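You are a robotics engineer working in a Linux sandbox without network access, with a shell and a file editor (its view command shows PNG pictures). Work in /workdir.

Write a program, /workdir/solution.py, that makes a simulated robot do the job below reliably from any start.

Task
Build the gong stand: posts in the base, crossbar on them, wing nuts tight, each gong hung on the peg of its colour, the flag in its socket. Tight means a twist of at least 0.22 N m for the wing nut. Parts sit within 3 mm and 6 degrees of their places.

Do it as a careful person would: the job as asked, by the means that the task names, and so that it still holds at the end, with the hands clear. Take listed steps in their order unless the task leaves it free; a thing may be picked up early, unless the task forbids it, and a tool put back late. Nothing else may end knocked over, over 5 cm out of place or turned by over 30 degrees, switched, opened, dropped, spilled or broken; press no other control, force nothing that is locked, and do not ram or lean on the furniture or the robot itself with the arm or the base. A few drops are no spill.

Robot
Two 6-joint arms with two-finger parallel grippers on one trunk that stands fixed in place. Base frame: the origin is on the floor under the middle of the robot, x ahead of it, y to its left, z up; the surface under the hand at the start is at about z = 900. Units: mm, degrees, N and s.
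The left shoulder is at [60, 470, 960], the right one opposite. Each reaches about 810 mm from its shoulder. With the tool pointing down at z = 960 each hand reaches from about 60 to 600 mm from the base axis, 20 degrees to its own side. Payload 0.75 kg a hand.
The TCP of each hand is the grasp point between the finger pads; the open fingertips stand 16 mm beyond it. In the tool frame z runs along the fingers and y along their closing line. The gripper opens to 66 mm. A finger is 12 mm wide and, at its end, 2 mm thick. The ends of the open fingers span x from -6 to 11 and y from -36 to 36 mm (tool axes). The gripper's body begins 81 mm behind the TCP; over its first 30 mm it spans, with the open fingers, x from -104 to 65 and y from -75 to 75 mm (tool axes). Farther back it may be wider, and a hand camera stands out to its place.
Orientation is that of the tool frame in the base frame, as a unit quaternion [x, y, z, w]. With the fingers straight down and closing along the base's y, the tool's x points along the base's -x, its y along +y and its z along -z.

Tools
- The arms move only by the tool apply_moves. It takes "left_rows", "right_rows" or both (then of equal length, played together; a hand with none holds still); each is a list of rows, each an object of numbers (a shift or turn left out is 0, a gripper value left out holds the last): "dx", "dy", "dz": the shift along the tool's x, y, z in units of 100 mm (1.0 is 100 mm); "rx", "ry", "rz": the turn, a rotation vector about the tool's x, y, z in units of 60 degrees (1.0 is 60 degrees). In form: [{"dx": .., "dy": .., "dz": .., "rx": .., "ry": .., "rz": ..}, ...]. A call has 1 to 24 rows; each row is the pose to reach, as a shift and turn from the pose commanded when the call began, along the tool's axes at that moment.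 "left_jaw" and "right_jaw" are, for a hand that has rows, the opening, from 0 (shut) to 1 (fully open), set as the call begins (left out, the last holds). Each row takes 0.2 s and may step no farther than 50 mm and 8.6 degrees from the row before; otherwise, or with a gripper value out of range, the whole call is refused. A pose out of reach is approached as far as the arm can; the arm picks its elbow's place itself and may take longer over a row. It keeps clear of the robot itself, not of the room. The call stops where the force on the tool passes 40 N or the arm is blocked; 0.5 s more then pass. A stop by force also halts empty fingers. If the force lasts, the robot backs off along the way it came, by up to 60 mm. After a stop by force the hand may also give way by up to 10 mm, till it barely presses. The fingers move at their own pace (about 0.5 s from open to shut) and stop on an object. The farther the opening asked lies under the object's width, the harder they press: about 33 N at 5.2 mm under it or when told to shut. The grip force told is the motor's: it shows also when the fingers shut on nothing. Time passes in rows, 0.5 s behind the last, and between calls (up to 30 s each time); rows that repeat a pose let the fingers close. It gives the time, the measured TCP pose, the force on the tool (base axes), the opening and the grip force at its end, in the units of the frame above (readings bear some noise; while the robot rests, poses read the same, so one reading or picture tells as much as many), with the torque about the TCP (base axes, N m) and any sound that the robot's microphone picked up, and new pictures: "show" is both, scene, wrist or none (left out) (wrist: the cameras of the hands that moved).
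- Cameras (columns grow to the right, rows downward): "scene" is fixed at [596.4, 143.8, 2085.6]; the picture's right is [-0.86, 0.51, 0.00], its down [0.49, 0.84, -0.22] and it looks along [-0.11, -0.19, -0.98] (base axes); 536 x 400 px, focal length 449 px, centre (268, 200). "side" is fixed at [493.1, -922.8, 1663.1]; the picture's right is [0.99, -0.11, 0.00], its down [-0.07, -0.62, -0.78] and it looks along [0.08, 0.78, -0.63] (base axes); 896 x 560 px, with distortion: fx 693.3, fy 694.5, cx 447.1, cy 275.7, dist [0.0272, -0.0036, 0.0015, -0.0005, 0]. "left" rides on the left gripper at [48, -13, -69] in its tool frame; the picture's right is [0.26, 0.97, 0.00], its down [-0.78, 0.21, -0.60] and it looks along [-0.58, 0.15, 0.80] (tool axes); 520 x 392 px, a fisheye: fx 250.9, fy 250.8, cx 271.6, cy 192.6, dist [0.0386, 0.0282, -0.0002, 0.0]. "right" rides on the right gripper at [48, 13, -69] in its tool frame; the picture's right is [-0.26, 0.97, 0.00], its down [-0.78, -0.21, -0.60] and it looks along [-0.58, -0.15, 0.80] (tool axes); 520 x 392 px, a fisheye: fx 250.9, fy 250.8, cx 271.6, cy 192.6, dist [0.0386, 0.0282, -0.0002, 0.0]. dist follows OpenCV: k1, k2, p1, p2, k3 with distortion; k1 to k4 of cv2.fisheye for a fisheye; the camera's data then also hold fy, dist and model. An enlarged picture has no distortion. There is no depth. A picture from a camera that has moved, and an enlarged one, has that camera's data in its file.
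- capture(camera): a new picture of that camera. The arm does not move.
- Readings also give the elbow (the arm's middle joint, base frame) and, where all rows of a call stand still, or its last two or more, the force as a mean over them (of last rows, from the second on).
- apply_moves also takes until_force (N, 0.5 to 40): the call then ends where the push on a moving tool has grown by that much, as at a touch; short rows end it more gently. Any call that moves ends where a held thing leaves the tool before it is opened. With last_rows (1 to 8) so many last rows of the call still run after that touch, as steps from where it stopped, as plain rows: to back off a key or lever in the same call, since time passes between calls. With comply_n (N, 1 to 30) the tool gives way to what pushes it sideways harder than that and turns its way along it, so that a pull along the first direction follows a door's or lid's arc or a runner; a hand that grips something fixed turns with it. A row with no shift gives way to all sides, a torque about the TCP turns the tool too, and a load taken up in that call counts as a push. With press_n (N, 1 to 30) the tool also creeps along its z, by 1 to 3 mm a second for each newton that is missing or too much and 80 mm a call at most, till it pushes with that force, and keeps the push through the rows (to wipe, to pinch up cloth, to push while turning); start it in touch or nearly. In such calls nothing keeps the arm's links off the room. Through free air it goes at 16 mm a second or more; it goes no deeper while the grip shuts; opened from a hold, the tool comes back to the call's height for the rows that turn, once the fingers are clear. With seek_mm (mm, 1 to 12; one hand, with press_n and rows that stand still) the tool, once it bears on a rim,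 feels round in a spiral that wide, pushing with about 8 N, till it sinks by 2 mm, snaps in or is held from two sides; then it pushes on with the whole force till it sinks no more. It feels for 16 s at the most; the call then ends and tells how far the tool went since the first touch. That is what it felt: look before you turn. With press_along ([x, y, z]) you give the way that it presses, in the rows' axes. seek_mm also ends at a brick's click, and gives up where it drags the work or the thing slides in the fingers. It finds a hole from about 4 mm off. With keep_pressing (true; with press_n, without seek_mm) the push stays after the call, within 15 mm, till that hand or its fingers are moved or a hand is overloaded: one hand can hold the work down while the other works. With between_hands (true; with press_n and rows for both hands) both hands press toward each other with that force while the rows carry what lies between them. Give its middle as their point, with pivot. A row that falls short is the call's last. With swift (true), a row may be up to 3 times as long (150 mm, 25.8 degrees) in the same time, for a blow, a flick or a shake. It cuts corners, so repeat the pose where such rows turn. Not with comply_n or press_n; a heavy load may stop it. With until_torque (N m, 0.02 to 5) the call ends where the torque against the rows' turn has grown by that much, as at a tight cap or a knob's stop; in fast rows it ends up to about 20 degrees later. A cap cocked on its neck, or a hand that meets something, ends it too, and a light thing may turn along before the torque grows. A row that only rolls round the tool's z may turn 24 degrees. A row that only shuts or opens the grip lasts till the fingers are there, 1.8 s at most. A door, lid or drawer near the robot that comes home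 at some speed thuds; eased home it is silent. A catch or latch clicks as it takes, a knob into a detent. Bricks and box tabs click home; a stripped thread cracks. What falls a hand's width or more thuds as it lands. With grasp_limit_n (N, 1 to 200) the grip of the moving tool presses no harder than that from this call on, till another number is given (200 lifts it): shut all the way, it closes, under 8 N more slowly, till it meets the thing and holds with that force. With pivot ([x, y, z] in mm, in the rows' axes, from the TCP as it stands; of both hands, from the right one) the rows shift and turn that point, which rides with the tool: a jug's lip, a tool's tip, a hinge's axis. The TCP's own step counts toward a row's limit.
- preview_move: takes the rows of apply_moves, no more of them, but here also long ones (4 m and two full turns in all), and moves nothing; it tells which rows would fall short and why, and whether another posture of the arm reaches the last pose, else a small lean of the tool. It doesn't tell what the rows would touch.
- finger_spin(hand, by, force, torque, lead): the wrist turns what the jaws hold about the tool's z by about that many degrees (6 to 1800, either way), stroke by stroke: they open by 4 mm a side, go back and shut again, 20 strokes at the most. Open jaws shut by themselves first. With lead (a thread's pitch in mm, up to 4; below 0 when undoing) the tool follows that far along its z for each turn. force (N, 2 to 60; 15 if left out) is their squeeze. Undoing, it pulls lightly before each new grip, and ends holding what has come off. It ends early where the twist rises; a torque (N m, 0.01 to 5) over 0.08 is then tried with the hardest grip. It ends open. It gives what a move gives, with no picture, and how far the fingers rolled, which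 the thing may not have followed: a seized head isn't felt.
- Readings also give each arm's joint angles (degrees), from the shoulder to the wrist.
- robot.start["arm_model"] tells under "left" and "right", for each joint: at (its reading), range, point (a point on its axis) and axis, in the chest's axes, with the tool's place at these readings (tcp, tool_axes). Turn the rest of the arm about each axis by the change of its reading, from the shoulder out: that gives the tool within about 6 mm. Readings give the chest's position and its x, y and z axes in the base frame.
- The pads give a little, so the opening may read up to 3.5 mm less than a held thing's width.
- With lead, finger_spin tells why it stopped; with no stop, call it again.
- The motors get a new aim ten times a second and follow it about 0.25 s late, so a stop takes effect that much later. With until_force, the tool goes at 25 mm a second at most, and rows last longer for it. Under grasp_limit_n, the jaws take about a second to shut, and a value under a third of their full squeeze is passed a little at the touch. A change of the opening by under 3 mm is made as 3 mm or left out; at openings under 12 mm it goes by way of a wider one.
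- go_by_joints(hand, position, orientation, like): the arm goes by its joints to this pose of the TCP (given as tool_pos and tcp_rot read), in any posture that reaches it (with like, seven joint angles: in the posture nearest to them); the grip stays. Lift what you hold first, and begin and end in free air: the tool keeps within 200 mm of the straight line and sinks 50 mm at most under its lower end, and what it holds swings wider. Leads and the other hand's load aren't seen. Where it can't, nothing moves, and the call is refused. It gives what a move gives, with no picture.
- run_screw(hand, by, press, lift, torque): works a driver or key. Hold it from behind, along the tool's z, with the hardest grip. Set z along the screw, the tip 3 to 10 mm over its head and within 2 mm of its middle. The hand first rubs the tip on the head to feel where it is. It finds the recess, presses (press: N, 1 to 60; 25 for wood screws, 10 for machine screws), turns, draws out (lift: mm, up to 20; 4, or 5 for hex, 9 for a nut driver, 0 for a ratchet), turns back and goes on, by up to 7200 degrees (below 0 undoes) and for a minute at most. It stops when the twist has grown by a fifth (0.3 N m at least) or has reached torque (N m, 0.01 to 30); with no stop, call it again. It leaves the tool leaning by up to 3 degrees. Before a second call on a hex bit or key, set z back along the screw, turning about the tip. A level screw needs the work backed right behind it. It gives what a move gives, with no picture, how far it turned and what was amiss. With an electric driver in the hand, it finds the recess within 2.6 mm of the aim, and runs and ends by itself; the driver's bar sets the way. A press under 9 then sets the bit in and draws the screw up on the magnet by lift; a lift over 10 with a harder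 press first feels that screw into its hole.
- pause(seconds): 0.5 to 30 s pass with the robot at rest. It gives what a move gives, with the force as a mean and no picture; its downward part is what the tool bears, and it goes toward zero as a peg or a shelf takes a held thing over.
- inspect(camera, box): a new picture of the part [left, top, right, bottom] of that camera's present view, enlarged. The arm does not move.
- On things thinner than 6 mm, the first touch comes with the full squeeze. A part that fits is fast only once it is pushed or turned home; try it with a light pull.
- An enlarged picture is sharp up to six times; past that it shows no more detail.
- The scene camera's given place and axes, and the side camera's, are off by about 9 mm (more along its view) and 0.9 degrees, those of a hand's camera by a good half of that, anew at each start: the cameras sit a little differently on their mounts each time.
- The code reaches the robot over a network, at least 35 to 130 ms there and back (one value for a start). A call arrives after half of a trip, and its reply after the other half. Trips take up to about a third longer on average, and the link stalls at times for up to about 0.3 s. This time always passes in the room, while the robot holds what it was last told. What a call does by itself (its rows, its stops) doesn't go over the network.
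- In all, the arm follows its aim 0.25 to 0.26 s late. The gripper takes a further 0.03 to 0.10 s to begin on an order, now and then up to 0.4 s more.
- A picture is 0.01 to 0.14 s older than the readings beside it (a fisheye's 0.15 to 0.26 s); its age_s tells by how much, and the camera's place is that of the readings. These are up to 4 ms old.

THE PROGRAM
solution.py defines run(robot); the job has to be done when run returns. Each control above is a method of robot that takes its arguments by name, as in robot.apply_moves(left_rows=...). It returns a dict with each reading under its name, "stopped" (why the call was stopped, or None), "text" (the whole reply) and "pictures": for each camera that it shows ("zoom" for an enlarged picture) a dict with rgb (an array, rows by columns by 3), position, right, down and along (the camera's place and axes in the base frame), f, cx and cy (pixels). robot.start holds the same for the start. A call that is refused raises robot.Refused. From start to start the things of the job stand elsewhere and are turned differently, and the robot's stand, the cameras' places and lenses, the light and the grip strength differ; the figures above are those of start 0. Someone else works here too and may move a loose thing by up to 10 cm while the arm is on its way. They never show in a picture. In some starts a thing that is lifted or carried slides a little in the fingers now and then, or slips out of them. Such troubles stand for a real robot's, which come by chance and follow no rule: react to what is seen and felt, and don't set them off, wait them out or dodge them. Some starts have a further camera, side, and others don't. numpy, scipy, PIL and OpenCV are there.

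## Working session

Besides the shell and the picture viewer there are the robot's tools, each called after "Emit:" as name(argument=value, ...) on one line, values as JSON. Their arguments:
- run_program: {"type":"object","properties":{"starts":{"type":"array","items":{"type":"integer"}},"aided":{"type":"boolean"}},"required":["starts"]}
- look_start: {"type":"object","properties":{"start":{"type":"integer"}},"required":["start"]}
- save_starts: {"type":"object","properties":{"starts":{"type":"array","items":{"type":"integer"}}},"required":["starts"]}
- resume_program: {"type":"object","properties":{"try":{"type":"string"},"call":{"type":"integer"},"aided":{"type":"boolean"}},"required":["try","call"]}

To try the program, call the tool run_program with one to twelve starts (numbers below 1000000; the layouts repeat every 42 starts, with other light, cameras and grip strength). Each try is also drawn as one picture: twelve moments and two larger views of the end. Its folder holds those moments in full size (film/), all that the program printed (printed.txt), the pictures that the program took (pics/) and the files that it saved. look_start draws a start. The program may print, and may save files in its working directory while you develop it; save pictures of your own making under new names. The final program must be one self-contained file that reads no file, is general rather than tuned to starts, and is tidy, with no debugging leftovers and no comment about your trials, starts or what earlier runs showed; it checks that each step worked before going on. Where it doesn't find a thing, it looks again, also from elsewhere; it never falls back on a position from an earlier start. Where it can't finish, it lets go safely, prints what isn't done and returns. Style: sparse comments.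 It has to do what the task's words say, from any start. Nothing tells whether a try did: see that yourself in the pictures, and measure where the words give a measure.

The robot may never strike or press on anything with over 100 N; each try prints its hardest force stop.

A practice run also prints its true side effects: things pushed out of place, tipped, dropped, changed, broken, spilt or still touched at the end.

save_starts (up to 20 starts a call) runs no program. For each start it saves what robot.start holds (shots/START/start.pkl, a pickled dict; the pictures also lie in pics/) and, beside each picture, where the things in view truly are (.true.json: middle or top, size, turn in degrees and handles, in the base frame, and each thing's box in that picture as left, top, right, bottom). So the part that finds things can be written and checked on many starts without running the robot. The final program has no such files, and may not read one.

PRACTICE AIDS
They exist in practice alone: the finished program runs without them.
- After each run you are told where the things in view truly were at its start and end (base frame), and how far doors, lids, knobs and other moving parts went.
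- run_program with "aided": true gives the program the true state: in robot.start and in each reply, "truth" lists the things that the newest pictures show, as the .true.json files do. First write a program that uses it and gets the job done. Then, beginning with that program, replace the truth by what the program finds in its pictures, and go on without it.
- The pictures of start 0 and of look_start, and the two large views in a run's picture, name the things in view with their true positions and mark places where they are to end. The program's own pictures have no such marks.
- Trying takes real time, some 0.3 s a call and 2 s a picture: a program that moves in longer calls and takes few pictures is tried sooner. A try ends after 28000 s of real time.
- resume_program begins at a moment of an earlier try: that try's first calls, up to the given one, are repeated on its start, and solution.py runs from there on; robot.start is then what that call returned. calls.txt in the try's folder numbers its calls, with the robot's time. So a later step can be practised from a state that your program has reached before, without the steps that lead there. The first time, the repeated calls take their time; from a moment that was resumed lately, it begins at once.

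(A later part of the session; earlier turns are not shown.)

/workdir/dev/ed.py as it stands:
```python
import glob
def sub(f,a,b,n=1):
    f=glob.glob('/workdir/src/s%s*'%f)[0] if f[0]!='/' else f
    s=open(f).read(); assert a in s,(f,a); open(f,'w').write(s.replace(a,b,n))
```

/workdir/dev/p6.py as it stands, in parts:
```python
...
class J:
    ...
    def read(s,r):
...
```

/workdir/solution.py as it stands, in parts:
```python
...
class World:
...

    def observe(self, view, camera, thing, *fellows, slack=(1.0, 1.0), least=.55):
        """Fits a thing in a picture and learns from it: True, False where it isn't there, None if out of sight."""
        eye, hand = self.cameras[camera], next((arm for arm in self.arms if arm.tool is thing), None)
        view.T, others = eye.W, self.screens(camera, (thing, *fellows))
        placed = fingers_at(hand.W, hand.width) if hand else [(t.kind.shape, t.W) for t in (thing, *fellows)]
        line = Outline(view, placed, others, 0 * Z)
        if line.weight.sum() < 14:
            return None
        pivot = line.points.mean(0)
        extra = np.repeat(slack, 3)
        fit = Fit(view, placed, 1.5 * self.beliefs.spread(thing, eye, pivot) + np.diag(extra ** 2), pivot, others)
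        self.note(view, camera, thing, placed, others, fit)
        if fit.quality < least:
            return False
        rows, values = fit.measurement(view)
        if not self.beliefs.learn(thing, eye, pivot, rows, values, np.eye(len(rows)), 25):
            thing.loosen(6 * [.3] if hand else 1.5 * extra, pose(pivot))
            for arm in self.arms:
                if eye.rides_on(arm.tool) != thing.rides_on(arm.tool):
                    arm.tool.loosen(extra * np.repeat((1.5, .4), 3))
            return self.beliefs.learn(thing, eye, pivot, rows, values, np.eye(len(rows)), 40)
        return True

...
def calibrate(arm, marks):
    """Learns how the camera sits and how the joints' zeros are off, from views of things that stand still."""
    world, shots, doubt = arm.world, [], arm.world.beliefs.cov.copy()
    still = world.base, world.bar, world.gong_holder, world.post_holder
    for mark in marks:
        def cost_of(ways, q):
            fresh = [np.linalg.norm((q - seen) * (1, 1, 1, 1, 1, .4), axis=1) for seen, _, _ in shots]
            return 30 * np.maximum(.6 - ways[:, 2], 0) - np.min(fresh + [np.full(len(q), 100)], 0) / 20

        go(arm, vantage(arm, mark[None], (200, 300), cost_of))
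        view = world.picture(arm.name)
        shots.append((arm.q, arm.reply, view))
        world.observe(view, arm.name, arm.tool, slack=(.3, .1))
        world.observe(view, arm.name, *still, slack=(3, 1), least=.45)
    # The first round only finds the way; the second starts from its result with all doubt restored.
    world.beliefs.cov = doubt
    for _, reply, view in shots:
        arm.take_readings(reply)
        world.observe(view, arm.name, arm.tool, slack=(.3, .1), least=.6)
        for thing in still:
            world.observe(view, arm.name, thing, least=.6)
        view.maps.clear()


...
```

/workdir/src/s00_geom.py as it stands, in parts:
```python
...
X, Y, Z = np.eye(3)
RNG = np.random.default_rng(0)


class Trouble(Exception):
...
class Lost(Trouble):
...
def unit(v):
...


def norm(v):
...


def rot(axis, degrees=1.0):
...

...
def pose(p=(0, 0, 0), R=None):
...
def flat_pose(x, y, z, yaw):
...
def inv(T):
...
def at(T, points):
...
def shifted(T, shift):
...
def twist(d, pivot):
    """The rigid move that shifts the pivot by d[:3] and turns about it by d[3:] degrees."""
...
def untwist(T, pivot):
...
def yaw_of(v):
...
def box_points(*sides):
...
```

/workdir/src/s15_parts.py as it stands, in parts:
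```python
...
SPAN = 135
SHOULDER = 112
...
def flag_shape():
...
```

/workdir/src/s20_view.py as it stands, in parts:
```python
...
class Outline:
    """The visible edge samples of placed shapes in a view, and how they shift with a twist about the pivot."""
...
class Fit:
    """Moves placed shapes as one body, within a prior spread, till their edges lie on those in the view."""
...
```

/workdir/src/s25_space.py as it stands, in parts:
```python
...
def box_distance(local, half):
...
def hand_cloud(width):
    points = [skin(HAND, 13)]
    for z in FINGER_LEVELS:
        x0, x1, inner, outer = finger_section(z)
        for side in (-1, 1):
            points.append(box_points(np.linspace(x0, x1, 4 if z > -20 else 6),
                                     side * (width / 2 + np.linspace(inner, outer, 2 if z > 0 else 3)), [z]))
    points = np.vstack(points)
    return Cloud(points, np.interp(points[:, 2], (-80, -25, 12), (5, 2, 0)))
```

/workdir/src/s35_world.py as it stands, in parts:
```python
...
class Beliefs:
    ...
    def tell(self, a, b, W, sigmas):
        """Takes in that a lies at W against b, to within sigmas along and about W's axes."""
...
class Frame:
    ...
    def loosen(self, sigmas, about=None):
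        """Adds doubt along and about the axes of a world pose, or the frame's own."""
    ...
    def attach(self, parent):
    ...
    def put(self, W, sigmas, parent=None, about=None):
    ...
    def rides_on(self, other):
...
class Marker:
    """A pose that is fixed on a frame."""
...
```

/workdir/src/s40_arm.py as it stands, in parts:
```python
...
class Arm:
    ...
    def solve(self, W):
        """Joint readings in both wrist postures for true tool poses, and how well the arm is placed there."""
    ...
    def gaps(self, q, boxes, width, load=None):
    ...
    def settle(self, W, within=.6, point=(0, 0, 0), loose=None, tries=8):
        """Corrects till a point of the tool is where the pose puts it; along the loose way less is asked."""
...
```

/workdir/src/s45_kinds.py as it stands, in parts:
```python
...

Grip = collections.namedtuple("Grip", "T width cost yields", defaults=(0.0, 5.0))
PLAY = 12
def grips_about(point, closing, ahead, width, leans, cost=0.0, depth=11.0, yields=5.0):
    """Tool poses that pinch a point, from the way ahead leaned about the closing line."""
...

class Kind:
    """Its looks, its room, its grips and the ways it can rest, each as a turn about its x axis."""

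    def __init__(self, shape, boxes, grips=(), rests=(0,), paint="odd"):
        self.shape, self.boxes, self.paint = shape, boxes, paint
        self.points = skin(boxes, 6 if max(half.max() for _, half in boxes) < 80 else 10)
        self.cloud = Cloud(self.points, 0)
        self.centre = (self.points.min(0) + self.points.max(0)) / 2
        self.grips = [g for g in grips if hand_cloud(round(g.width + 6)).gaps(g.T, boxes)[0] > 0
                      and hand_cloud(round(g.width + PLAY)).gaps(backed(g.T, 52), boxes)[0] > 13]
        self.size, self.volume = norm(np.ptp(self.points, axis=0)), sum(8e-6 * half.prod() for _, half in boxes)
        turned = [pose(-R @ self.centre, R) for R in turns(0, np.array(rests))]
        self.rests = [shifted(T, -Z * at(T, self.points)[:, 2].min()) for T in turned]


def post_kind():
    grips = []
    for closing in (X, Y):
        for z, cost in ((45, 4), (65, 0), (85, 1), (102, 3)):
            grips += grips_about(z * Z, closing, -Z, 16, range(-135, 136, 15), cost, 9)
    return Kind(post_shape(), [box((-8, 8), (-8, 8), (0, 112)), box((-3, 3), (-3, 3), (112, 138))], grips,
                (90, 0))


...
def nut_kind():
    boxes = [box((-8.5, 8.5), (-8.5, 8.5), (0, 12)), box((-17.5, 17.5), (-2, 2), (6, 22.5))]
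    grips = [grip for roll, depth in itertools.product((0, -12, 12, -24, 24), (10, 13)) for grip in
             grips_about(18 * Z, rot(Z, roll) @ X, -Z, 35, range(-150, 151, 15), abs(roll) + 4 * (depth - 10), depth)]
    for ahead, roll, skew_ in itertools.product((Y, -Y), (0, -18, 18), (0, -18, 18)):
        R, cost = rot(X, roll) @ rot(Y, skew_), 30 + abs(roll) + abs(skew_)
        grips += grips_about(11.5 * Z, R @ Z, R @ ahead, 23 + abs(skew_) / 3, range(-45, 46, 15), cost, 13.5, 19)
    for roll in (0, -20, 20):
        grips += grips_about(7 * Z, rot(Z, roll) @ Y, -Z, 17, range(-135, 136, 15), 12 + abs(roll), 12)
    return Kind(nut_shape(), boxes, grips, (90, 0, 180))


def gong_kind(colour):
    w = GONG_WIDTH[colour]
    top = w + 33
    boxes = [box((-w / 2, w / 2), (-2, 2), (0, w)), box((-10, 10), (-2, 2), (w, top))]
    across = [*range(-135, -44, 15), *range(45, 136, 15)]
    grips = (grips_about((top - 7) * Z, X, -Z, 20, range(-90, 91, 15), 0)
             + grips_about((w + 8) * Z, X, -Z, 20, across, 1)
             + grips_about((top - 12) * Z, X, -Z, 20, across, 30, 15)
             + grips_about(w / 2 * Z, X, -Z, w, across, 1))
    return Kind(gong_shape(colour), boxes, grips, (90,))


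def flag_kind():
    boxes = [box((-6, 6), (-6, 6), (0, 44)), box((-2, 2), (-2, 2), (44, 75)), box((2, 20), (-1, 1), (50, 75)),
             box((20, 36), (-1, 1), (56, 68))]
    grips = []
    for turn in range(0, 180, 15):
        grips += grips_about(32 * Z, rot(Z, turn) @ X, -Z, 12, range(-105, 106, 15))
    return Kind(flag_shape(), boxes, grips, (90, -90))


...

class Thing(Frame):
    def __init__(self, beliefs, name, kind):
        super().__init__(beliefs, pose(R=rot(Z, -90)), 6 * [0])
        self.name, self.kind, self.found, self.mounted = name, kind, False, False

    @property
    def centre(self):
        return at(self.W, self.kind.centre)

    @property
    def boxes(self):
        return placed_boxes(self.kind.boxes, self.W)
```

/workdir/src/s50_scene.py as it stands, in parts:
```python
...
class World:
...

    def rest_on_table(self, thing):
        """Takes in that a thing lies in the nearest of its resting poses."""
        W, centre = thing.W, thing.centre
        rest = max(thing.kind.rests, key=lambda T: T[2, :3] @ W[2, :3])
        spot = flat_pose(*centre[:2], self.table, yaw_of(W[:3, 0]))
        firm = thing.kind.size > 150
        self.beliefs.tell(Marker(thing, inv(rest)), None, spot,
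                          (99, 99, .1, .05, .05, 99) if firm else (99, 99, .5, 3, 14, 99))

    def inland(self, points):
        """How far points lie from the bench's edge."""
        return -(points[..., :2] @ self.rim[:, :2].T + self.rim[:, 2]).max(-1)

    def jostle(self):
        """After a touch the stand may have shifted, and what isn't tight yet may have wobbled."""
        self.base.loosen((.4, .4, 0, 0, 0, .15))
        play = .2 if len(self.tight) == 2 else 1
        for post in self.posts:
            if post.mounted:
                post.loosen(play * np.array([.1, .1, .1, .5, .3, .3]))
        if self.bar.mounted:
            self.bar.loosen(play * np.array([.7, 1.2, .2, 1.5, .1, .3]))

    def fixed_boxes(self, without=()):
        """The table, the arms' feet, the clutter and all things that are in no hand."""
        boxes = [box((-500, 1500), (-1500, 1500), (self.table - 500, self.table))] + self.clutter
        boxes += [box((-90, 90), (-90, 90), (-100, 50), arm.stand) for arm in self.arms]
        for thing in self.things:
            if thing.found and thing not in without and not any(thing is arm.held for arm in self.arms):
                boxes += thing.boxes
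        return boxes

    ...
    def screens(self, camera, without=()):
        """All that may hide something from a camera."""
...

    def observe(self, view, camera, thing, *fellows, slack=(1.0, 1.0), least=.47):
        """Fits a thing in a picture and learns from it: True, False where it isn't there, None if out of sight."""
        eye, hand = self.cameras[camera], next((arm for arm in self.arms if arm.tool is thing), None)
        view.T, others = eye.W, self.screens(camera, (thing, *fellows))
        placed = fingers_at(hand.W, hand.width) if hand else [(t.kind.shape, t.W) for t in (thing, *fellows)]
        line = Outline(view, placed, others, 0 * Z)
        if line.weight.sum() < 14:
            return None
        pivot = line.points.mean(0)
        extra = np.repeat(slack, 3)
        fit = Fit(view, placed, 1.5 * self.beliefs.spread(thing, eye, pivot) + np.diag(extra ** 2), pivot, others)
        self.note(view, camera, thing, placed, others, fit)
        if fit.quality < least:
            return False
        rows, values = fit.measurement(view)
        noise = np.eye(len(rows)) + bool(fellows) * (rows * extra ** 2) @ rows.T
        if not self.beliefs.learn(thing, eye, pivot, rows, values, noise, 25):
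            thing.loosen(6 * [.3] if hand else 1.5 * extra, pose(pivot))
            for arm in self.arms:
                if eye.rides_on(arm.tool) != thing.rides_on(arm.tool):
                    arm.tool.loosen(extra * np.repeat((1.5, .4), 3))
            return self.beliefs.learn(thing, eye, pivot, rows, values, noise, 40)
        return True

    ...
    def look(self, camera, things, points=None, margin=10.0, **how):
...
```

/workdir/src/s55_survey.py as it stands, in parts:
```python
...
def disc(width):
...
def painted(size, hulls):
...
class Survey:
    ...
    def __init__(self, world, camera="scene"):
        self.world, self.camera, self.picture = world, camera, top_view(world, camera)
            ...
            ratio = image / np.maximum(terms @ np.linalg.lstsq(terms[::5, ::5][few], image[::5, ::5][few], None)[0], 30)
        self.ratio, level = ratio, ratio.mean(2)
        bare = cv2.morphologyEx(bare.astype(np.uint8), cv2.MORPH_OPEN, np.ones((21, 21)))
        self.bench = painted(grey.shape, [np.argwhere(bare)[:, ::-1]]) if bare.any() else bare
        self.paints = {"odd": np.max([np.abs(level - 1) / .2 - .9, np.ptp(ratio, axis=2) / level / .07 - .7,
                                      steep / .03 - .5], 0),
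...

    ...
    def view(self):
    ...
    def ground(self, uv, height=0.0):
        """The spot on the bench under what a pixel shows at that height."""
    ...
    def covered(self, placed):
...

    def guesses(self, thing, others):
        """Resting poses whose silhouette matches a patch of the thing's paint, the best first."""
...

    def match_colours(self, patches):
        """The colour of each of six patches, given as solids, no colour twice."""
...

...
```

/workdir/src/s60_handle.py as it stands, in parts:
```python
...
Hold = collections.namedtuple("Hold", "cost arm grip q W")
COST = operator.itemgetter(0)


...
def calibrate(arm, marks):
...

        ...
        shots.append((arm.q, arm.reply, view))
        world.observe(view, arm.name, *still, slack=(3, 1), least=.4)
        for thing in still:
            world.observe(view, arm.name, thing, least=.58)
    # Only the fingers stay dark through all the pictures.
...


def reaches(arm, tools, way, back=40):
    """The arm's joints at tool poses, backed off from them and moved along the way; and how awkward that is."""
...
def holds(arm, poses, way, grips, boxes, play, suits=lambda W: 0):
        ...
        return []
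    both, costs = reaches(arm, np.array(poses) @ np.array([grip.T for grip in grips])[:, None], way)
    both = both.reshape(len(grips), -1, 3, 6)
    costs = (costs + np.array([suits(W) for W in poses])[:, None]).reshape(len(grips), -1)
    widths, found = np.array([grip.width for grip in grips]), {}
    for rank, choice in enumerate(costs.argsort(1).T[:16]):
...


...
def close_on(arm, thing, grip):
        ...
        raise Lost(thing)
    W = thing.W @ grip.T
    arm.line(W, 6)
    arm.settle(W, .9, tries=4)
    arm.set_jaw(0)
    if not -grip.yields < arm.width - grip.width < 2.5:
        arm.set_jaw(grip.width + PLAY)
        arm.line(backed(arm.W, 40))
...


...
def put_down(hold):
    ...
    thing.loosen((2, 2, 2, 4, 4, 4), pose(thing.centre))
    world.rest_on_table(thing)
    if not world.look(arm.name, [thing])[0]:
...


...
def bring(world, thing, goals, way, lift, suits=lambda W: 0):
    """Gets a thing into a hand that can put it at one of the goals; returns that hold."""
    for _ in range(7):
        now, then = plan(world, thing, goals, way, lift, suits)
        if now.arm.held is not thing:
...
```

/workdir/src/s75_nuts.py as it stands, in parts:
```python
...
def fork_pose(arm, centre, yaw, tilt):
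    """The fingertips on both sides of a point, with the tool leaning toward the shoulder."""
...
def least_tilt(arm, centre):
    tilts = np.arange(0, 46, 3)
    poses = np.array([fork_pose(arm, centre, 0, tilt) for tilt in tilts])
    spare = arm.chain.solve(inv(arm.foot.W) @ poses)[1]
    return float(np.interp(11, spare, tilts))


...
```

```bash
cd /workdir/dev; cp -r ../src /workdir/dev/src_028; cat > /tmp/e.py <<'EOF'
from ed import sub
def cut(f,a,b,new):
    import glob
    f=glob.glob('/workdir/src/s%s*'%f)[0]; s=open(f).read(); i=s.index(a); j=s.index(b,i) if b else len(s)
    open(f,'w').write(s[:i]+new+s[j:])
# ---- kinds
sub('25','(-80, -25, 12), (5, 2, 0))','(-80, -25, 12, 16), (5, 2, 0, -.8))')
sub('45','"T width cost yields", defaults=(0.0, 5.0))','"T width cost yields skims", defaults=(0.0, 5.0, False))')
sub('45','''class Kind:''','''def skimming_grips(point, closing, down, width, beyond, cost):
    """Grips for a thing that lies flat: the fingertips go only so far beyond the point."""
    grips = []
    for lean in range(-45, 46, 15):
        corner = np.abs(rot(Z, lean)[0]) @ (2, 4.9, 0)
        grips += grips_about(point + (beyond - corner) * down, closing, down, width, [lean], cost + abs(lean) / 5, 14)
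    return [grip._replace(skims=True) for grip in grips]


class Kind:''')
sub('45','paint="odd"):\n        self.shape, self.boxes, self.paint = shape, boxes, paint','paint="odd", rolls=False):\n        self.shape, self.boxes, self.paint, self.rolls = shape, boxes, paint, rolls')
sub('45','''range(-135, 136, 15), cost, 9)
''','''range(-135, 136, 15), cost, 9)
        for z, side in itertools.product((65, 90), (1, -1)):
            grips += skimming_grips(z * Z, closing, side * np.cross(Z, closing), 16, 6.5, 10)
''')
sub('45','grips, (90, 0, 180))','grips, (90, 0, 180), rolls=True)')
sub('45','''    return Kind(gong_shape''','''    for down in (Y, -Y):
        grips += skimming_grips(.6 * w * Z, X, down, w, 1.1, 40) + skimming_grips((w + 9) * Z, X, down, 20, 1.1, 43)
    return Kind(gong_shape''')
sub('45','''    return Kind(flag_shape(), boxes, grips, (90, -90))''','''    for turn in (-9, 0, 9, 171, 180, 189):
        grips += skimming_grips(30 * Z, rot(Z, turn) @ X, rot(Z, turn) @ Y, 12, 4, 10)
    return Kind(flag_shape(), boxes, grips, (90, -90), rolls=True)''')
sub('45','''False, False

''','''False, False
        self.home = self.place = None

''')
sub('45','''class Thing(Frame):
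''','''Place = collections.namedtuple("Place", "parent T tips within")


class Thing(Frame):
''')
open('/workdir/src/s45_kinds.py','a').write('''
    def in_place(self):
        parent, T, tips, within = self.place
        return np.linalg.norm(at(self.W, tips) - at(parent.W @ T, tips), axis=1).max() < within
''')
# ---- scene
cut('50','    def rest_on_table','    def inland','''    def lay(self, thing):
        """Takes in that a thing lies on the bench, unless something else is near enough to prop it up."""
        W, centre = thing.W, thing.centre
        props = self.fixed_boxes([other for other in self.things if other.rides_on(thing)])[1 + len(self.clutter):]
        rest = max(thing.kind.rests, key=lambda T: T[2, :3] @ W[2, :3])
        spot = flat_pose(*centre[:2], self.table, yaw_of(W[:3, 0]))
        if thing.kind.grips and thing.kind.cloud.gaps(spot @ rest, props)[0] < 1.5:
            return False
        self.beliefs.tell(Marker(thing, inv(rest)), None, spot,
                          (99, 99, .5, 3, 14, 99) if thing.kind.rolls else (99, 99, .1, .05, .05, 99))
        return True

''')
sub('50','''            self.bar.loosen(play * np.array([.7, 1.2, .2, 1.5, .1, .3]))
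''','''            self.bar.loosen(play * np.array([.7, 1.2, .2, 1.5, .1, .3]))
            for post, x in zip(self.posts, (-SPAN, SPAN)):
                self.beliefs.tell(Marker(self.bar, pose((x, 0, 0))), post,
                                  pose(at(post.W, SHOULDER * Z), self.bar.W[:3, :3]), (.6, .6, 1, 99, 99, 99))
''')
sub('50','''        if fit.quality < least:
            return False
''','''        # Few edges, or edges found far off, may well be chance.
        if fit.quality < least + 1.5 / line.weight.sum() + .005 * fit.d @ fit.prior @ fit.d:
            return False if line.weight.sum() > 24 else None
''')
sub('50','line.weight.sum() < 14','line.weight.sum() < 16')
sub('50','least=.47','least=.45')
sub('60','least=.4)','least=.37)'); sub('60','least=.58','least=.55',9)
# ---- survey
sub('55','''        self.ratio, level = ratio, ratio.mean(2)
''','''        self.ratio, self.steep, level = ratio, steep, ratio.mean(2)
''')
cut('55','        self.paints = {','    @property','''        self.paints = {"odd": self.oddness(ratio), "dark": (.65 - ratio.max(2)) / .15,
                       "wood": (ratio[..., 0] - ratio[..., 2]) / level / .2 - 1}

    def oddness(self, ratio):
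        level = ratio.mean(2)
        return np.max([np.abs(level - 1) / .2 - .9, np.ptp(ratio, axis=2) / level / .07 - .7, self.steep / .03 - .5], 0)

''')
cut('55','    def guesses','    def match_colours','''    def likeness(self, thing, others):
        """How much each pixel looks like the thing, on the bench or on the base or a holder; a little where unknown."""
        world = self.world
        like = np.where(cv2.dilate(self.covered(others), disc(5)) >= self.bench, .25, self.paints[thing.kind.paint])
        for low in (world.base, world.gong_holder, world.post_holder) if thing.kind.grips else ():
            above = cv2.dilate(self.covered([row for row in others if row[0] is not low.kind.shape]), disc(5))
            top = cv2.erode(self.covered([(low.kind.shape, low.W)]), disc(9)) > above
            if low.found and top.any():
                like[top] = self.oddness(self.ratio / np.median(self.ratio[top], 0))[top] - .5
        return np.clip(like, 0, 1).astype(np.float32)

    def patches(self, thing, others, last):
        """Spots where the thing's silhouette matches, the likeliest first, each with the resting poses that do so."""
        kind = thing.kind
        cell, step = int(np.clip(kind.size / 60, 2, 4)), int(np.clip(900 / kind.size, 3, 15))
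        like = cv2.resize(self.likeness(thing, others), None, fx=1 / cell, fy=1 / cell, interpolation=cv2.INTER_AREA)
        poses, half = [pose(R=rot(Z, a)) @ rest for rest in kind.rests for a in range(0, 360, step)], kind.size / 2 + 16
        scores = []
        for T in poses:
            body = painted(2 * [2 * int(half / cell) + 1],
                           [at(T, hull)[:, :2] * (1, -1) / cell + int(half / cell) for hull in kind.shape.hulls])
            rim = cv2.dilate(body, disc(2 * (13 // cell) + 1)) - cv2.dilate(body, disc(2 * (4 // cell) + 1))
            score = cv2.filter2D(like, -1, body / body.sum() - rim / rim.sum(), borderType=cv2.BORDER_REPLICATE)
            scores.append(score.astype(np.float16))
        scores = np.array(scores)
        best, found = scores.max(0).astype(np.float32), []
        for v, u in np.argwhere((best >= cv2.dilate(best, disc(19))) & (best > max(.2, .4 * best.max()))):
            near = scores[:, max(v - 2, 0):v + 3, max(u - 2, 0):u + 3].reshape(len(poses), -1).max(1)
            spot = self.ground((np.array([u, v]) + .5) * cell - .5, 6)
            cluttered = any(box_distance(at(inv(T), spot), size) < 1 for T, size in self.world.clutter)
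            rank = best[v, u] - .25 * cluttered - (0 if last is None else norm((spot - last)[:2]) / 1500)
            found.append((-rank, [(near[k], shifted(poses[k], spot)) for k in np.argsort(-near)[:int(3000 / kind.size) + 10]]))
        return [rows for _, rows in sorted(found, key=COST)[:8 if kind.size < 150 else 4]], step

    def guesses(self, thing, body, others, last):
        """Poses of the thing with the quality of their edges' fit, the best first."""
        (patches, step), kind, found = self.patches(thing, others, last), thing.kind, []
        shifts = box_points(*2 * [range(-10, 11, 2)], [0], [0], [0], [-step / 3, 0, step / 3])
        props = self.world.fixed_boxes()[1 + len(self.world.clutter):]
        for rows in patches:
            marked = []
            for score, W in rows:
                pivot, eye = at(W, kind.centre), self.view.T[:3, 3]
                if kind.grips:
                    raised = [shifted(W, up * (eye - pivot) / (eye - pivot)[2]) for up in (0, 8, 16, 24)]
                    W = raised[np.argmax(kind.cloud.gaps(raised, props) > -3.5)]
                line = Outline(self.view, [(shape, W @ T) for shape, T in body], others, pivot)
                if line.weight.sum() > 14:
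                    marks = line.scores(shifts, 2)
                    marked.append((-marks.max() - score / 3, twist(shifts[marks.argmax()], pivot) @ W))
            distinct = []
            for _, W in sorted(marked, key=COST):
                if len(distinct) < 3 and all(np.abs(untwist(W @ inv(V), V[:3, 3])).max() > 12 for V in distinct):
                    distinct.append(W)
            for W in distinct:
                pivot, tilt = at(W, kind.centre), 6 if kind.grips else 1
                fit = Fit(self.view, [(shape, W @ T) for shape, T in body], np.diag([3, 3, 6, tilt, tilt, 4]) ** 2, pivot, others)
                found.append((fit.quality - 1.5 / max(fit.support, 1), twist(fit.d, pivot) @ W))
        return sorted(found, key=COST, reverse=True)

    def find(self, thing, last=None):
        """Looks for a thing with all that rides on it, and believes it where a closer picture agrees."""
        world, before = self.world, thing.W
        riders = [other for other in world.things if other.found and other.rides_on(thing) and other is not thing]
        body = [(other.kind.shape, inv(before) @ other.W) for other in [thing] + riders]
        for other in [thing] + riders:
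            other.found = False
        guesses = self.guesses(thing, body, world.screens(self.camera), last)
        for rider in riders:
            rider.found = True
        twins = [other for other in world.things if other.found and other.kind is thing.kind]
        for quality, W in guesses[:4]:
            centre, tilt = at(W, thing.kind.centre), 10 if thing.kind.grips else 1
            if quality < .3 or any(norm(centre - twin.centre) < 14 for twin in twins):
                continue
            if not thing.kind.grips and W[:3, 0] @ before[:3, 0] < 0:
                W = W @ pose(R=rot(Z, 180))
            thing.put(W, (2, 2, 6, tilt, tilt, 2), world.cameras[self.camera], pose(centre))
            thing.attach(None)
            world.lay(thing)
            if world.look(self.camera, [thing])[0]:
                world.clutter = [b for b in world.clutter if b[1][:2].max() > 35 or thing.kind.cloud.gaps(thing.W, [b])[0] > 3]
                thing.found = True
                return True
        thing.T, thing.parent = before, None
        return False

''')
sub('60','COST = operator.itemgetter(0)\n',''); sub('00','RNG = np.random.default_rng(0)\n','RNG = np.random.default_rng(0)\nCOST = operator.itemgetter(0)\n')
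sub('50','''self.table))] + self.clutter
''','''self.table))] + self.clutter
''')
# ---- handle
sub('60','''    world.rest_on_table(thing)''','''    world.lay(thing)''')
sub('60','''    W = thing.W @ grip.T
    arm.line(W, 6)
    arm.settle(W, .9, tries=4)
''','''    W = thing.W @ grip.T
    arm.line(W, 6)
    arm.settle(W, .9, tries=4)
    if grip.skims and hand_cloud(round(arm.width)).gaps(W, world.fixed_boxes([thing]))[0] < 2.5:
        arm.line(shifted(W, -1.5 * Z), touching=True)
''')
sub('60','''    for _ in range(7):
        now, then''','''    if not thing.found:
        raise Lost(thing)
    for _ in range(7):
        now, then''')
sub('60','''    costs = (costs + np.array([suits(W) for W in poses])[:, None]).reshape(len(grips), -1)
''','''    blind = 8 * np.maximum(-tools[..., :3, 0] @ unit(way), 0)
    costs = (costs + (blind + [suits(W) for W in poses])[..., None]).reshape(len(grips), -1)
''')
sub('60','''    both, costs = reaches(arm, np.array(poses) @ np.array([grip.T for grip in grips])[:, None], way)
''','''    tools = np.array(poses) @ np.array([grip.T for grip in grips])[:, None]
    both, costs = reaches(arm, tools, way)
''')
# ---- nuts
sub('75','''    poses = np.array([fork_pose(arm, centre, 0, tilt) for tilt in tilts])
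    spare = arm.chain.solve(inv(arm.foot.W) @ poses)[1]
    return float(np.interp(11, spare, tilts))''','''    poses = np.array([fork_pose(arm, centre, 0, tilt) @ pose((4, 0, 0)) for tilt in tilts])
    spare = arm.chain.solve(inv(arm.foot.W) @ poses)[1]
    return float(np.interp(12, spare, tilts))''')
EOF
PYTHONPATH=. python3 /tmp/e.py; grep -n "def fixed_boxes" -A9 ../src/s50_scene.py
```

```text
75:    def fixed_boxes(self, without=()):
76-        """The table, the arms' feet, the clutter and all things that are in no hand."""
77-        boxes = [box((-500, 1500), (-1500, 1500), (self.table - 500, self.table))] + self.clutter
78-        boxes += [box((-90, 90), (-90, 90), (-100, 50), arm.stand) for arm in self.arms]
79-        for thing in self.things:
80-            if thing.found and thing not in without and not any(thing is arm.held for arm in self.arms):
81-                boxes += thing.boxes
82-        return boxes
83-
84-    def boxes(self, arm, without=()):
```

```bash
cd /workdir; wc -l src/*.py dev/*.py
```

```text
   125 src/s00_geom.py
   110 src/s10_shape.py
   101 src/s15_parts.py
   198 src/s20_view.py
    95 src/s25_space.py
    71 src/s30_chain.py
   117 src/s35_world.py
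   238 src/s40_arm.py
   129 src/s45_kinds.py
   166 src/s50_scene.py
   216 src/s55_survey.py
   343 src/s60_handle.py
   178 src/s70_join.py
   138 src/s75_nuts.py
   135 src/s80_job.py
    11 dev/a1.py
    18 dev/a10.py
    44 dev/a11.py
     7 dev/a12.py
    32 dev/a13.py
     9 dev/a14.py
     7 dev/a15.py
    23 dev/a16.py
    25 dev/a17.py
    23 dev/a18.py
    16 dev/a19.py
    13 dev/a2.py
    16 dev/a20.py
     8 dev/a21.py
     8 dev/a3.py
    17 dev/a4.py
    15 dev/a5.py
    11 dev/a6.py
    28 dev/a7.py
    28 dev/a8.py
    33 dev/a9.py
    20 dev/b1.py
    31 dev/b2.py
     4 dev/build.py
    38 dev/bundle.py
    40 dev/c1.py
    22 dev/c2.py
    11 dev/c3.py
    12 dev/c4.py
    25 dev/cal.py
    23 dev/cal2.py
    28 dev/dbg.py
    19 dev/e1.py
    40 dev/e10.py
     9 dev/e11.py
    31 dev/e2.py
    29 dev/e3.py
    25 dev/e4.py
    30 dev/e5.py
    21 dev/e6.py
    30 dev/e7.py
    32 dev/e8.py
    53 dev/e9.py
     4 dev/ed.py
   107 dev/h.py
    27 dev/kin.py
    66 dev/kinsim.py
    21 dev/lib.py
    14 dev/m1.py
    13 dev/mont.py
     5 dev/off.py
    19 dev/p2.py
    14 dev/p3.py
    53 dev/p4.py
    56 dev/p5.py
    42 dev/p6.py
    29 dev/pj.py
    39 dev/probe_lib.py
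    16 dev/r1.py
     7 dev/res.py
    30 dev/roc.py
    51 dev/rp.py
     8 dev/st.py
     8 dev/t1.py
    19 dev/u.py
  3973 total
```

```bash
cd /workdir/src; cat s00_geom.py s10_shape.py s15_parts.py
```

```text
"""Builds the gong stand with two soft arms, guided by edge models fitted to the pictures."""
import collections
import copy
import functools
import itertools
import operator

import cv2
import numpy as np
from scipy.optimize import linear_sum_assignment
from scipy.spatial import ConvexHull
from scipy.spatial.transform import Rotation

X, Y, Z = np.eye(3)
RNG = np.random.default_rng(0)
COST = operator.itemgetter(0)


class Trouble(Exception):
    pass


class NoWay(Trouble):
    pass


class Lost(Trouble):
    def __init__(self, thing):
        super().__init__("the %s is not where it was thought to be" % thing.name)
        self.thing = thing


class Slipped(Trouble):
    def __init__(self, arm):
        super().__init__("the %s slipped from the %s hand" % (arm.held.name, arm.name))
        self.arm = arm


# ---------------------------------------------------------------- geometry

def unit(v):
    v = np.asarray(v, float)
    return v / np.maximum(np.linalg.norm(v, axis=-1, keepdims=True), 1e-9)


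def norm(v):
    return float(np.linalg.norm(v))


def rot(axis, degrees=1.0):
    return cv2.Rodrigues(np.radians(degrees) * np.asarray(axis, float))[0]


def rotvec(R):
    return Rotation.from_matrix(R).as_rotvec(degrees=True)


def pose(p=(0, 0, 0), R=None):
    T = np.eye(4)
    T[:3, 3] = p
    if R is not None:
        T[:3, :3] = R
    return T


def flat_pose(x, y, z, yaw):
    return pose((x, y, z), rot(Z, yaw))


def inv(T):
    return pose(-T[:3, :3].T @ T[:3, 3], T[:3, :3].T)


def at(T, points):
    return np.asarray(points, float) @ T[:3, :3].T + T[:3, 3]


def shifted(T, shift):
    return pose(T[:3, 3] + shift, T[:3, :3])


def backed(W, distance):
    return W @ pose((0, 0, -distance))


def twist(d, pivot):
    """The rigid move that shifts the pivot by d[:3] and turns about it by d[3:] degrees."""
    R = rot(d[3:])
    return pose(pivot + d[:3] - R @ pivot, R)


def untwist(T, pivot):
    return np.r_[at(T, pivot) - pivot, rotvec(T[:3, :3])]


def between(A, B, share):
    return twist(share * untwist(B @ inv(A), A[:3, 3]), A[:3, 3]) @ A


def yaw_of(v):
    return float(np.degrees(np.arctan2(v[1], v[0])))


def angle(a, b):
    return float(np.degrees(np.arccos(np.clip(unit(a) @ unit(b), -1, 1))))


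def frame(z, y):
    z = unit(z)
    x = unit(np.cross(y, z))
    return np.c_[x, np.cross(z, x), z]


def skew(v):
    return np.array([[0, -v[2], v[1]], [v[2], 0, -v[0]], [-v[1], v[0], 0]])


def box_points(*sides):
    return np.array(list(itertools.product(*sides)), float)


def half_spaces(points):
    return np.unique(ConvexHull(points).equations.round(4), axis=0)


# ---------------------------------------------------------------- shapes

class Shape:
    """Edge samples (point, tangent, two face normals, length, shade), round flanks and convex solids.

    Shade -1 marks the outline of a dark part, +1 the rim of a dark hole.
    """

    def __init__(self):
        self.edges, self.flanks, self.hulls, self.solids, self.bounds = np.zeros((0, 14)), [], [], [], []

    def edge(self, a, b, n1, n2, shade=0, trim=0.0):
        length = norm(b - a) - 2 * trim
        count = max(2, round(length / (2 if length < 40 else 4)))
        way = unit(b - a)
        rows = [np.r_[a + way * (trim + (i + .5) * length / count), way, n1, n2, length / count, shade]
                for i in range(count)]
        self.edges = np.vstack([self.edges, rows])

    def solid(self, points):
        self.hulls.append(np.array(points, float))
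        self.solids.append(half_spaces(points))
        centre = np.mean(points, 0)
        self.bounds.append((centre, np.linalg.norm(points - centre, axis=1).max()))

    def prism(self, outline, z0, z1, T=np.eye(4), shade=0, trim=.5, skip=(), sharp=True, solid=True):
        R, n = T[:3, :3], len(outline)
        low, top = (at(T, [(x, y, z) for x, y in outline]) for z in (z0, z1))
        out = [unit(np.cross(low[(i + 1) % n] - low[i], R @ Z)) for i in range(n)]
        for i in range(n):
            if i in skip:
                continue
            self.edge(top[i], top[(i + 1) % n], out[i], R @ Z, shade, trim)
            self.edge(low[i], low[(i + 1) % n], out[i], -R @ Z, shade, trim)
            if sharp and (i - 1) % n not in skip and out[i] @ out[i - 1] < .8:
                self.edge(low[i], top[i], out[i], out[i - 1], shade)
        if solid:
            self.solid(np.r_[low, top])

    def block(self, sx, sy, z0, z1, x=0.0, **how):
        outline = [(x - sx / 2, -sy / 2), (x + sx / 2, -sy / 2), (x + sx / 2, sy / 2), (x - sx / 2, sy / 2)]
        self.prism(outline, z0, z1, **how)

    def square_hole(self, side, centre):
        for k in range(4):
            out, way = rot(Z, 90 * k) @ X, rot(Z, 90 * k) @ Y
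            self.edge(centre + (out - way) * side / 2, centre + (out + way) * side / 2, Z, Z, 1, .5)

    def ring(self, radius, z, T, slopes, shade=0):
        """A circle round T's z axis; slopes are the two faces' normals as (radial, axial)."""
        count = int(np.clip(radius * 4, 12, 28))
        for k in range(count):
            R = T[:3, :3] @ rot(Z, 360 * k / count)
            n1, n2 = (R @ unit((r, 0, a)) for r, a in slopes)
            row = np.r_[T[:3, 3] + R @ (radius, 0, z), R @ Y, n1, n2, 2 * np.pi * radius / count, shade]
            self.edges = np.vstack([self.edges, row])

    def round_hole(self, radius, z, T=np.eye(4), facing=1, shade=1):
        self.ring(radius, z, T, [(0, facing)] * 2, shade)

    def lathe(self, profile, T=np.eye(4), foot=True, top=True):
        slopes = [(0, -1)] + [(b[1] - a[1], a[0] - b[0]) for a, b in zip(profile, profile[1:])] + [(0, 1)]
        for i, (r, z) in enumerate(profile):
            if (i or foot) and (i < len(profile) - 1 or top):
                self.ring(r, z, T, slopes[i:i + 2])
        for a, b in zip(profile, profile[1:]):
            if b[1] - a[1] > 1.5:
                self.flanks.append((T, a, b))
        turn = np.arange(10) * np.pi / 5
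        self.solid(at(T, [(r * np.cos(t), r * np.sin(t), z) for r, z in profile for t in turn]))

    def seen_from(self, eye):
        """Rows of point, tangent, length and the sign of the step in brightness to the tangent's side."""
        e = self.edges
        look = unit(eye - e[:, :3])
        f1, f2 = (e[:, 6:9] * look).sum(1), (e[:, 9:12] * look).sum(1)
        side = np.sign((np.cross(e[:, 3:6], look) * (e[:, 6:9] + e[:, 9:12])).sum(1))
        sign = np.where(e[:, 13] > 0, 1, np.where((e[:, 13] < 0) & (f1 * f2 < 0), side, 0))
        rows = [np.c_[e[:, :6], e[:, 12], sign][np.maximum(f1, f2) > .1]]
        for T, (r0, z0), (r1, z1) in self.flanks:
            local = at(inv(T), eye)
            lean = (r0 + (r1 - r0) * (local[2] - z0) / (z1 - z0)) / max(norm(local[:2]), 1e-6)
            if abs(lean) < .95:
                count = max(2, round((z1 - z0) / 2))
                for way in (-1, 1):
                    t = np.arctan2(local[1], local[0]) + way * np.arccos(lean)
                    a, b = at(T, [(r * np.cos(t), r * np.sin(t), z) for r, z in ((r0, z0), (r1, z1))])
                    points = a + (np.arange(count)[:, None] + .5) / count * (b - a)
                    rows.append(np.c_[points, np.tile(np.r_[unit(b - a), norm(b - a) / count, 0], (count, 1))])
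        return np.vstack(rows)

    def hides(self, eye, points, grow=-.35):
        hidden = np.zeros(len(points), bool)
        if not len(points):
            return hidden
        middle = points.mean(0)
        way, far = unit(middle - eye), norm(middle - eye)
        wide = np.linalg.norm(points - middle, axis=1).max()
        for planes, (centre, radius) in zip(self.solids, self.bounds):
            along = np.clip((centre - eye) @ way, 0, far)
            if norm(eye + along * way - centre) > radius + wide + 1:
                continue
            start = planes[:, :3] @ eye + planes[:, 3] - grow
            rate = (points - eye) @ planes[:, :3].T
            cut = -start / np.where(np.abs(rate) < 1e-9, 1e-9, rate)
            enter = np.where(rate < 0, cut, 0).max(1)
            hidden |= enter < np.minimum(np.where(rate >= 0, cut, 1).min(1), 1)
        return hidden


# ---------------------------------------------------------------- the parts

COLOURS = ("white", "yellow", "orange", "red", "green", "blue")
TINTS = np.array([(.95, .95, 1), (.9, .75, .2), (.95, .45, .15), (.75, .18, .2), (.25, .6, .35), (.2, .35, .8)])
GONG_WIDTH = dict(zip(COLOURS, (42, 38, 34, 30, 27, 24)))
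PEGS = (-102, -55, -12, 28, 66, 103)
GONG_SLOTS = [pose((x, y, 5)) for x in (-58, 0, 58) for y in (-38, 38)]
SPAN = 135
SHOULDER = 112
UPRIGHT = pose(R=rot(X, 90))


def base_shape():
    s = Shape()
    s.block(299.4, 79.6, 0, 7.4, shade=-1, trim=4, sharp=False)
    for x in (-SPAN, SPAN):
        s.block(27.4, 27.4, 7.4, 33.8, x, trim=2)
        s.square_hole(16.7, np.array([x, 0, 34]))
    return s


def bar_shape():
    s = Shape()
    s.block(299.6, 17.8, 0, 13.7, shade=-1, trim=2)
    for x in (-SPAN, SPAN):
        s.round_hole(3.6, 14, pose((x, 0, 0)))
        s.round_hole(3.6, 0, pose((x, 0, 0)), -1)
    s.lathe([(7.9, 14), (7.9, 27.3)])
    s.round_hole(4.4, 27.3)
    for x in PEGS:
        T = pose((x, -9, 7), rot(X, 90))
        s.lathe([(6.5, 0), (6.5, 11)], T)
        s.lathe([(2.5, 11), (2.5, 20.5)], T, foot=False, top=False)
        s.lathe([(4, 21), (1.5, 26)], T)
    return s


def post_shape():
    s = Shape()
    s.block(16, 16, 2, 112)
    s.lathe([(3, 112), (3, 137), (2, 138)])
    return s


def gong_shape(colour):
    s, w = Shape(), GONG_WIDTH[colour] / 2
    top = 2 * w + 33
    s.prism([(-w, 0), (w, 0), (w, 2 * w), (9.9, 2 * w), (9.9, top), (-9.9, top), (-9.9, 2 * w), (-w, 2 * w)],
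            -2, 2, UPRIGHT, trim=1.5, sharp=False, solid=False)
    s.solid(box_points((-w, w), (-2, 2), (0, 2 * w)))
    s.solid(box_points((-10, 10), (-2, 2), (0, top)))
    for face in (-1, 1):
        s.round_hole(5.75, 2 * face, pose((0, 0, top - 17), rot(X, 90)), face, 0)
    return s


def nut_shape():
    s = Shape()
    s.lathe([(8.5, .2), (8.5, 11.8)])
    s.round_hole(3.3, 11.4)
    s.round_hole(3.3, .6, facing=-1)
    for turn in (0, 180):
        s.prism([(8, 2.9), (15.8, 8.1), (17.8, 20.6), (12.5, 22.7), (8, 12.5)], -1.95, 1.95,
                pose(R=rot(Z, turn)) @ UPRIGHT, trim=1, skip=(4,), sharp=False)
    return s


def flag_shape():
    s = Shape()
    s.lathe([(2.5, 0), (4, 2), (4, 14)], top=False)
    s.lathe([(6, 14), (6, 40.2), (2, 44)], top=False)
    s.lathe([(2, 44), (2, 75)], foot=False)
    s.prism([(2, 50), (36.2, 62), (2, 74.4)], -.75, .75, UPRIGHT, skip=(2,), sharp=False)
    return s


def holder_shape(sx, sy, sz):
    s = Shape()
    s.block(sx, sy, 0, sz, trim=6, sharp=False)
    return s


def finger_shape(side):
    s, flip = Shape(), np.array([1, side, 1])
    s.edge(flip * (9.4, 0, 16), flip * (-.3, 0, 16), -side * Y, Z, -1, .7)
    s.edge(flip * (-.3, 0, 16), flip * (-22.9, 6.1, -48), -side * Y, -X, -1, 1)
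    s.edge(flip * (9.4, 2.6, 16), flip * (17.8, 19.85, -25), flip * (1, -.5, 0), flip * (0, 1, .5), -1, 1)
    s.solid(flip * [(9.4, 0, 16), (-.3, 0, 16), (9.4, 2.6, 16), (-.3, 2.6, 16), (21, 26, -40), (21, 5, -40),
                    (-27, 7, -60), (-27, 33, -60)])
    s.solid(flip * [(21, 5, -37), (21, 28, -37), (31, 5, -43), (31, 30, -43), (35, 6, -58), (35, 33, -58),
                    (-27, 7, -60), (-27, 33, -60), (-27, 7, -81), (-27, 33, -81), (35, 7, -81), (35, 33, -81)])
    return s


FINGERS = {side: finger_shape(side) for side in (-1, 1)}


def fingers_at(T, width):
    return [(shape, T @ pose((0, side * width / 2, 0))) for side, shape in FINGERS.items()]
```

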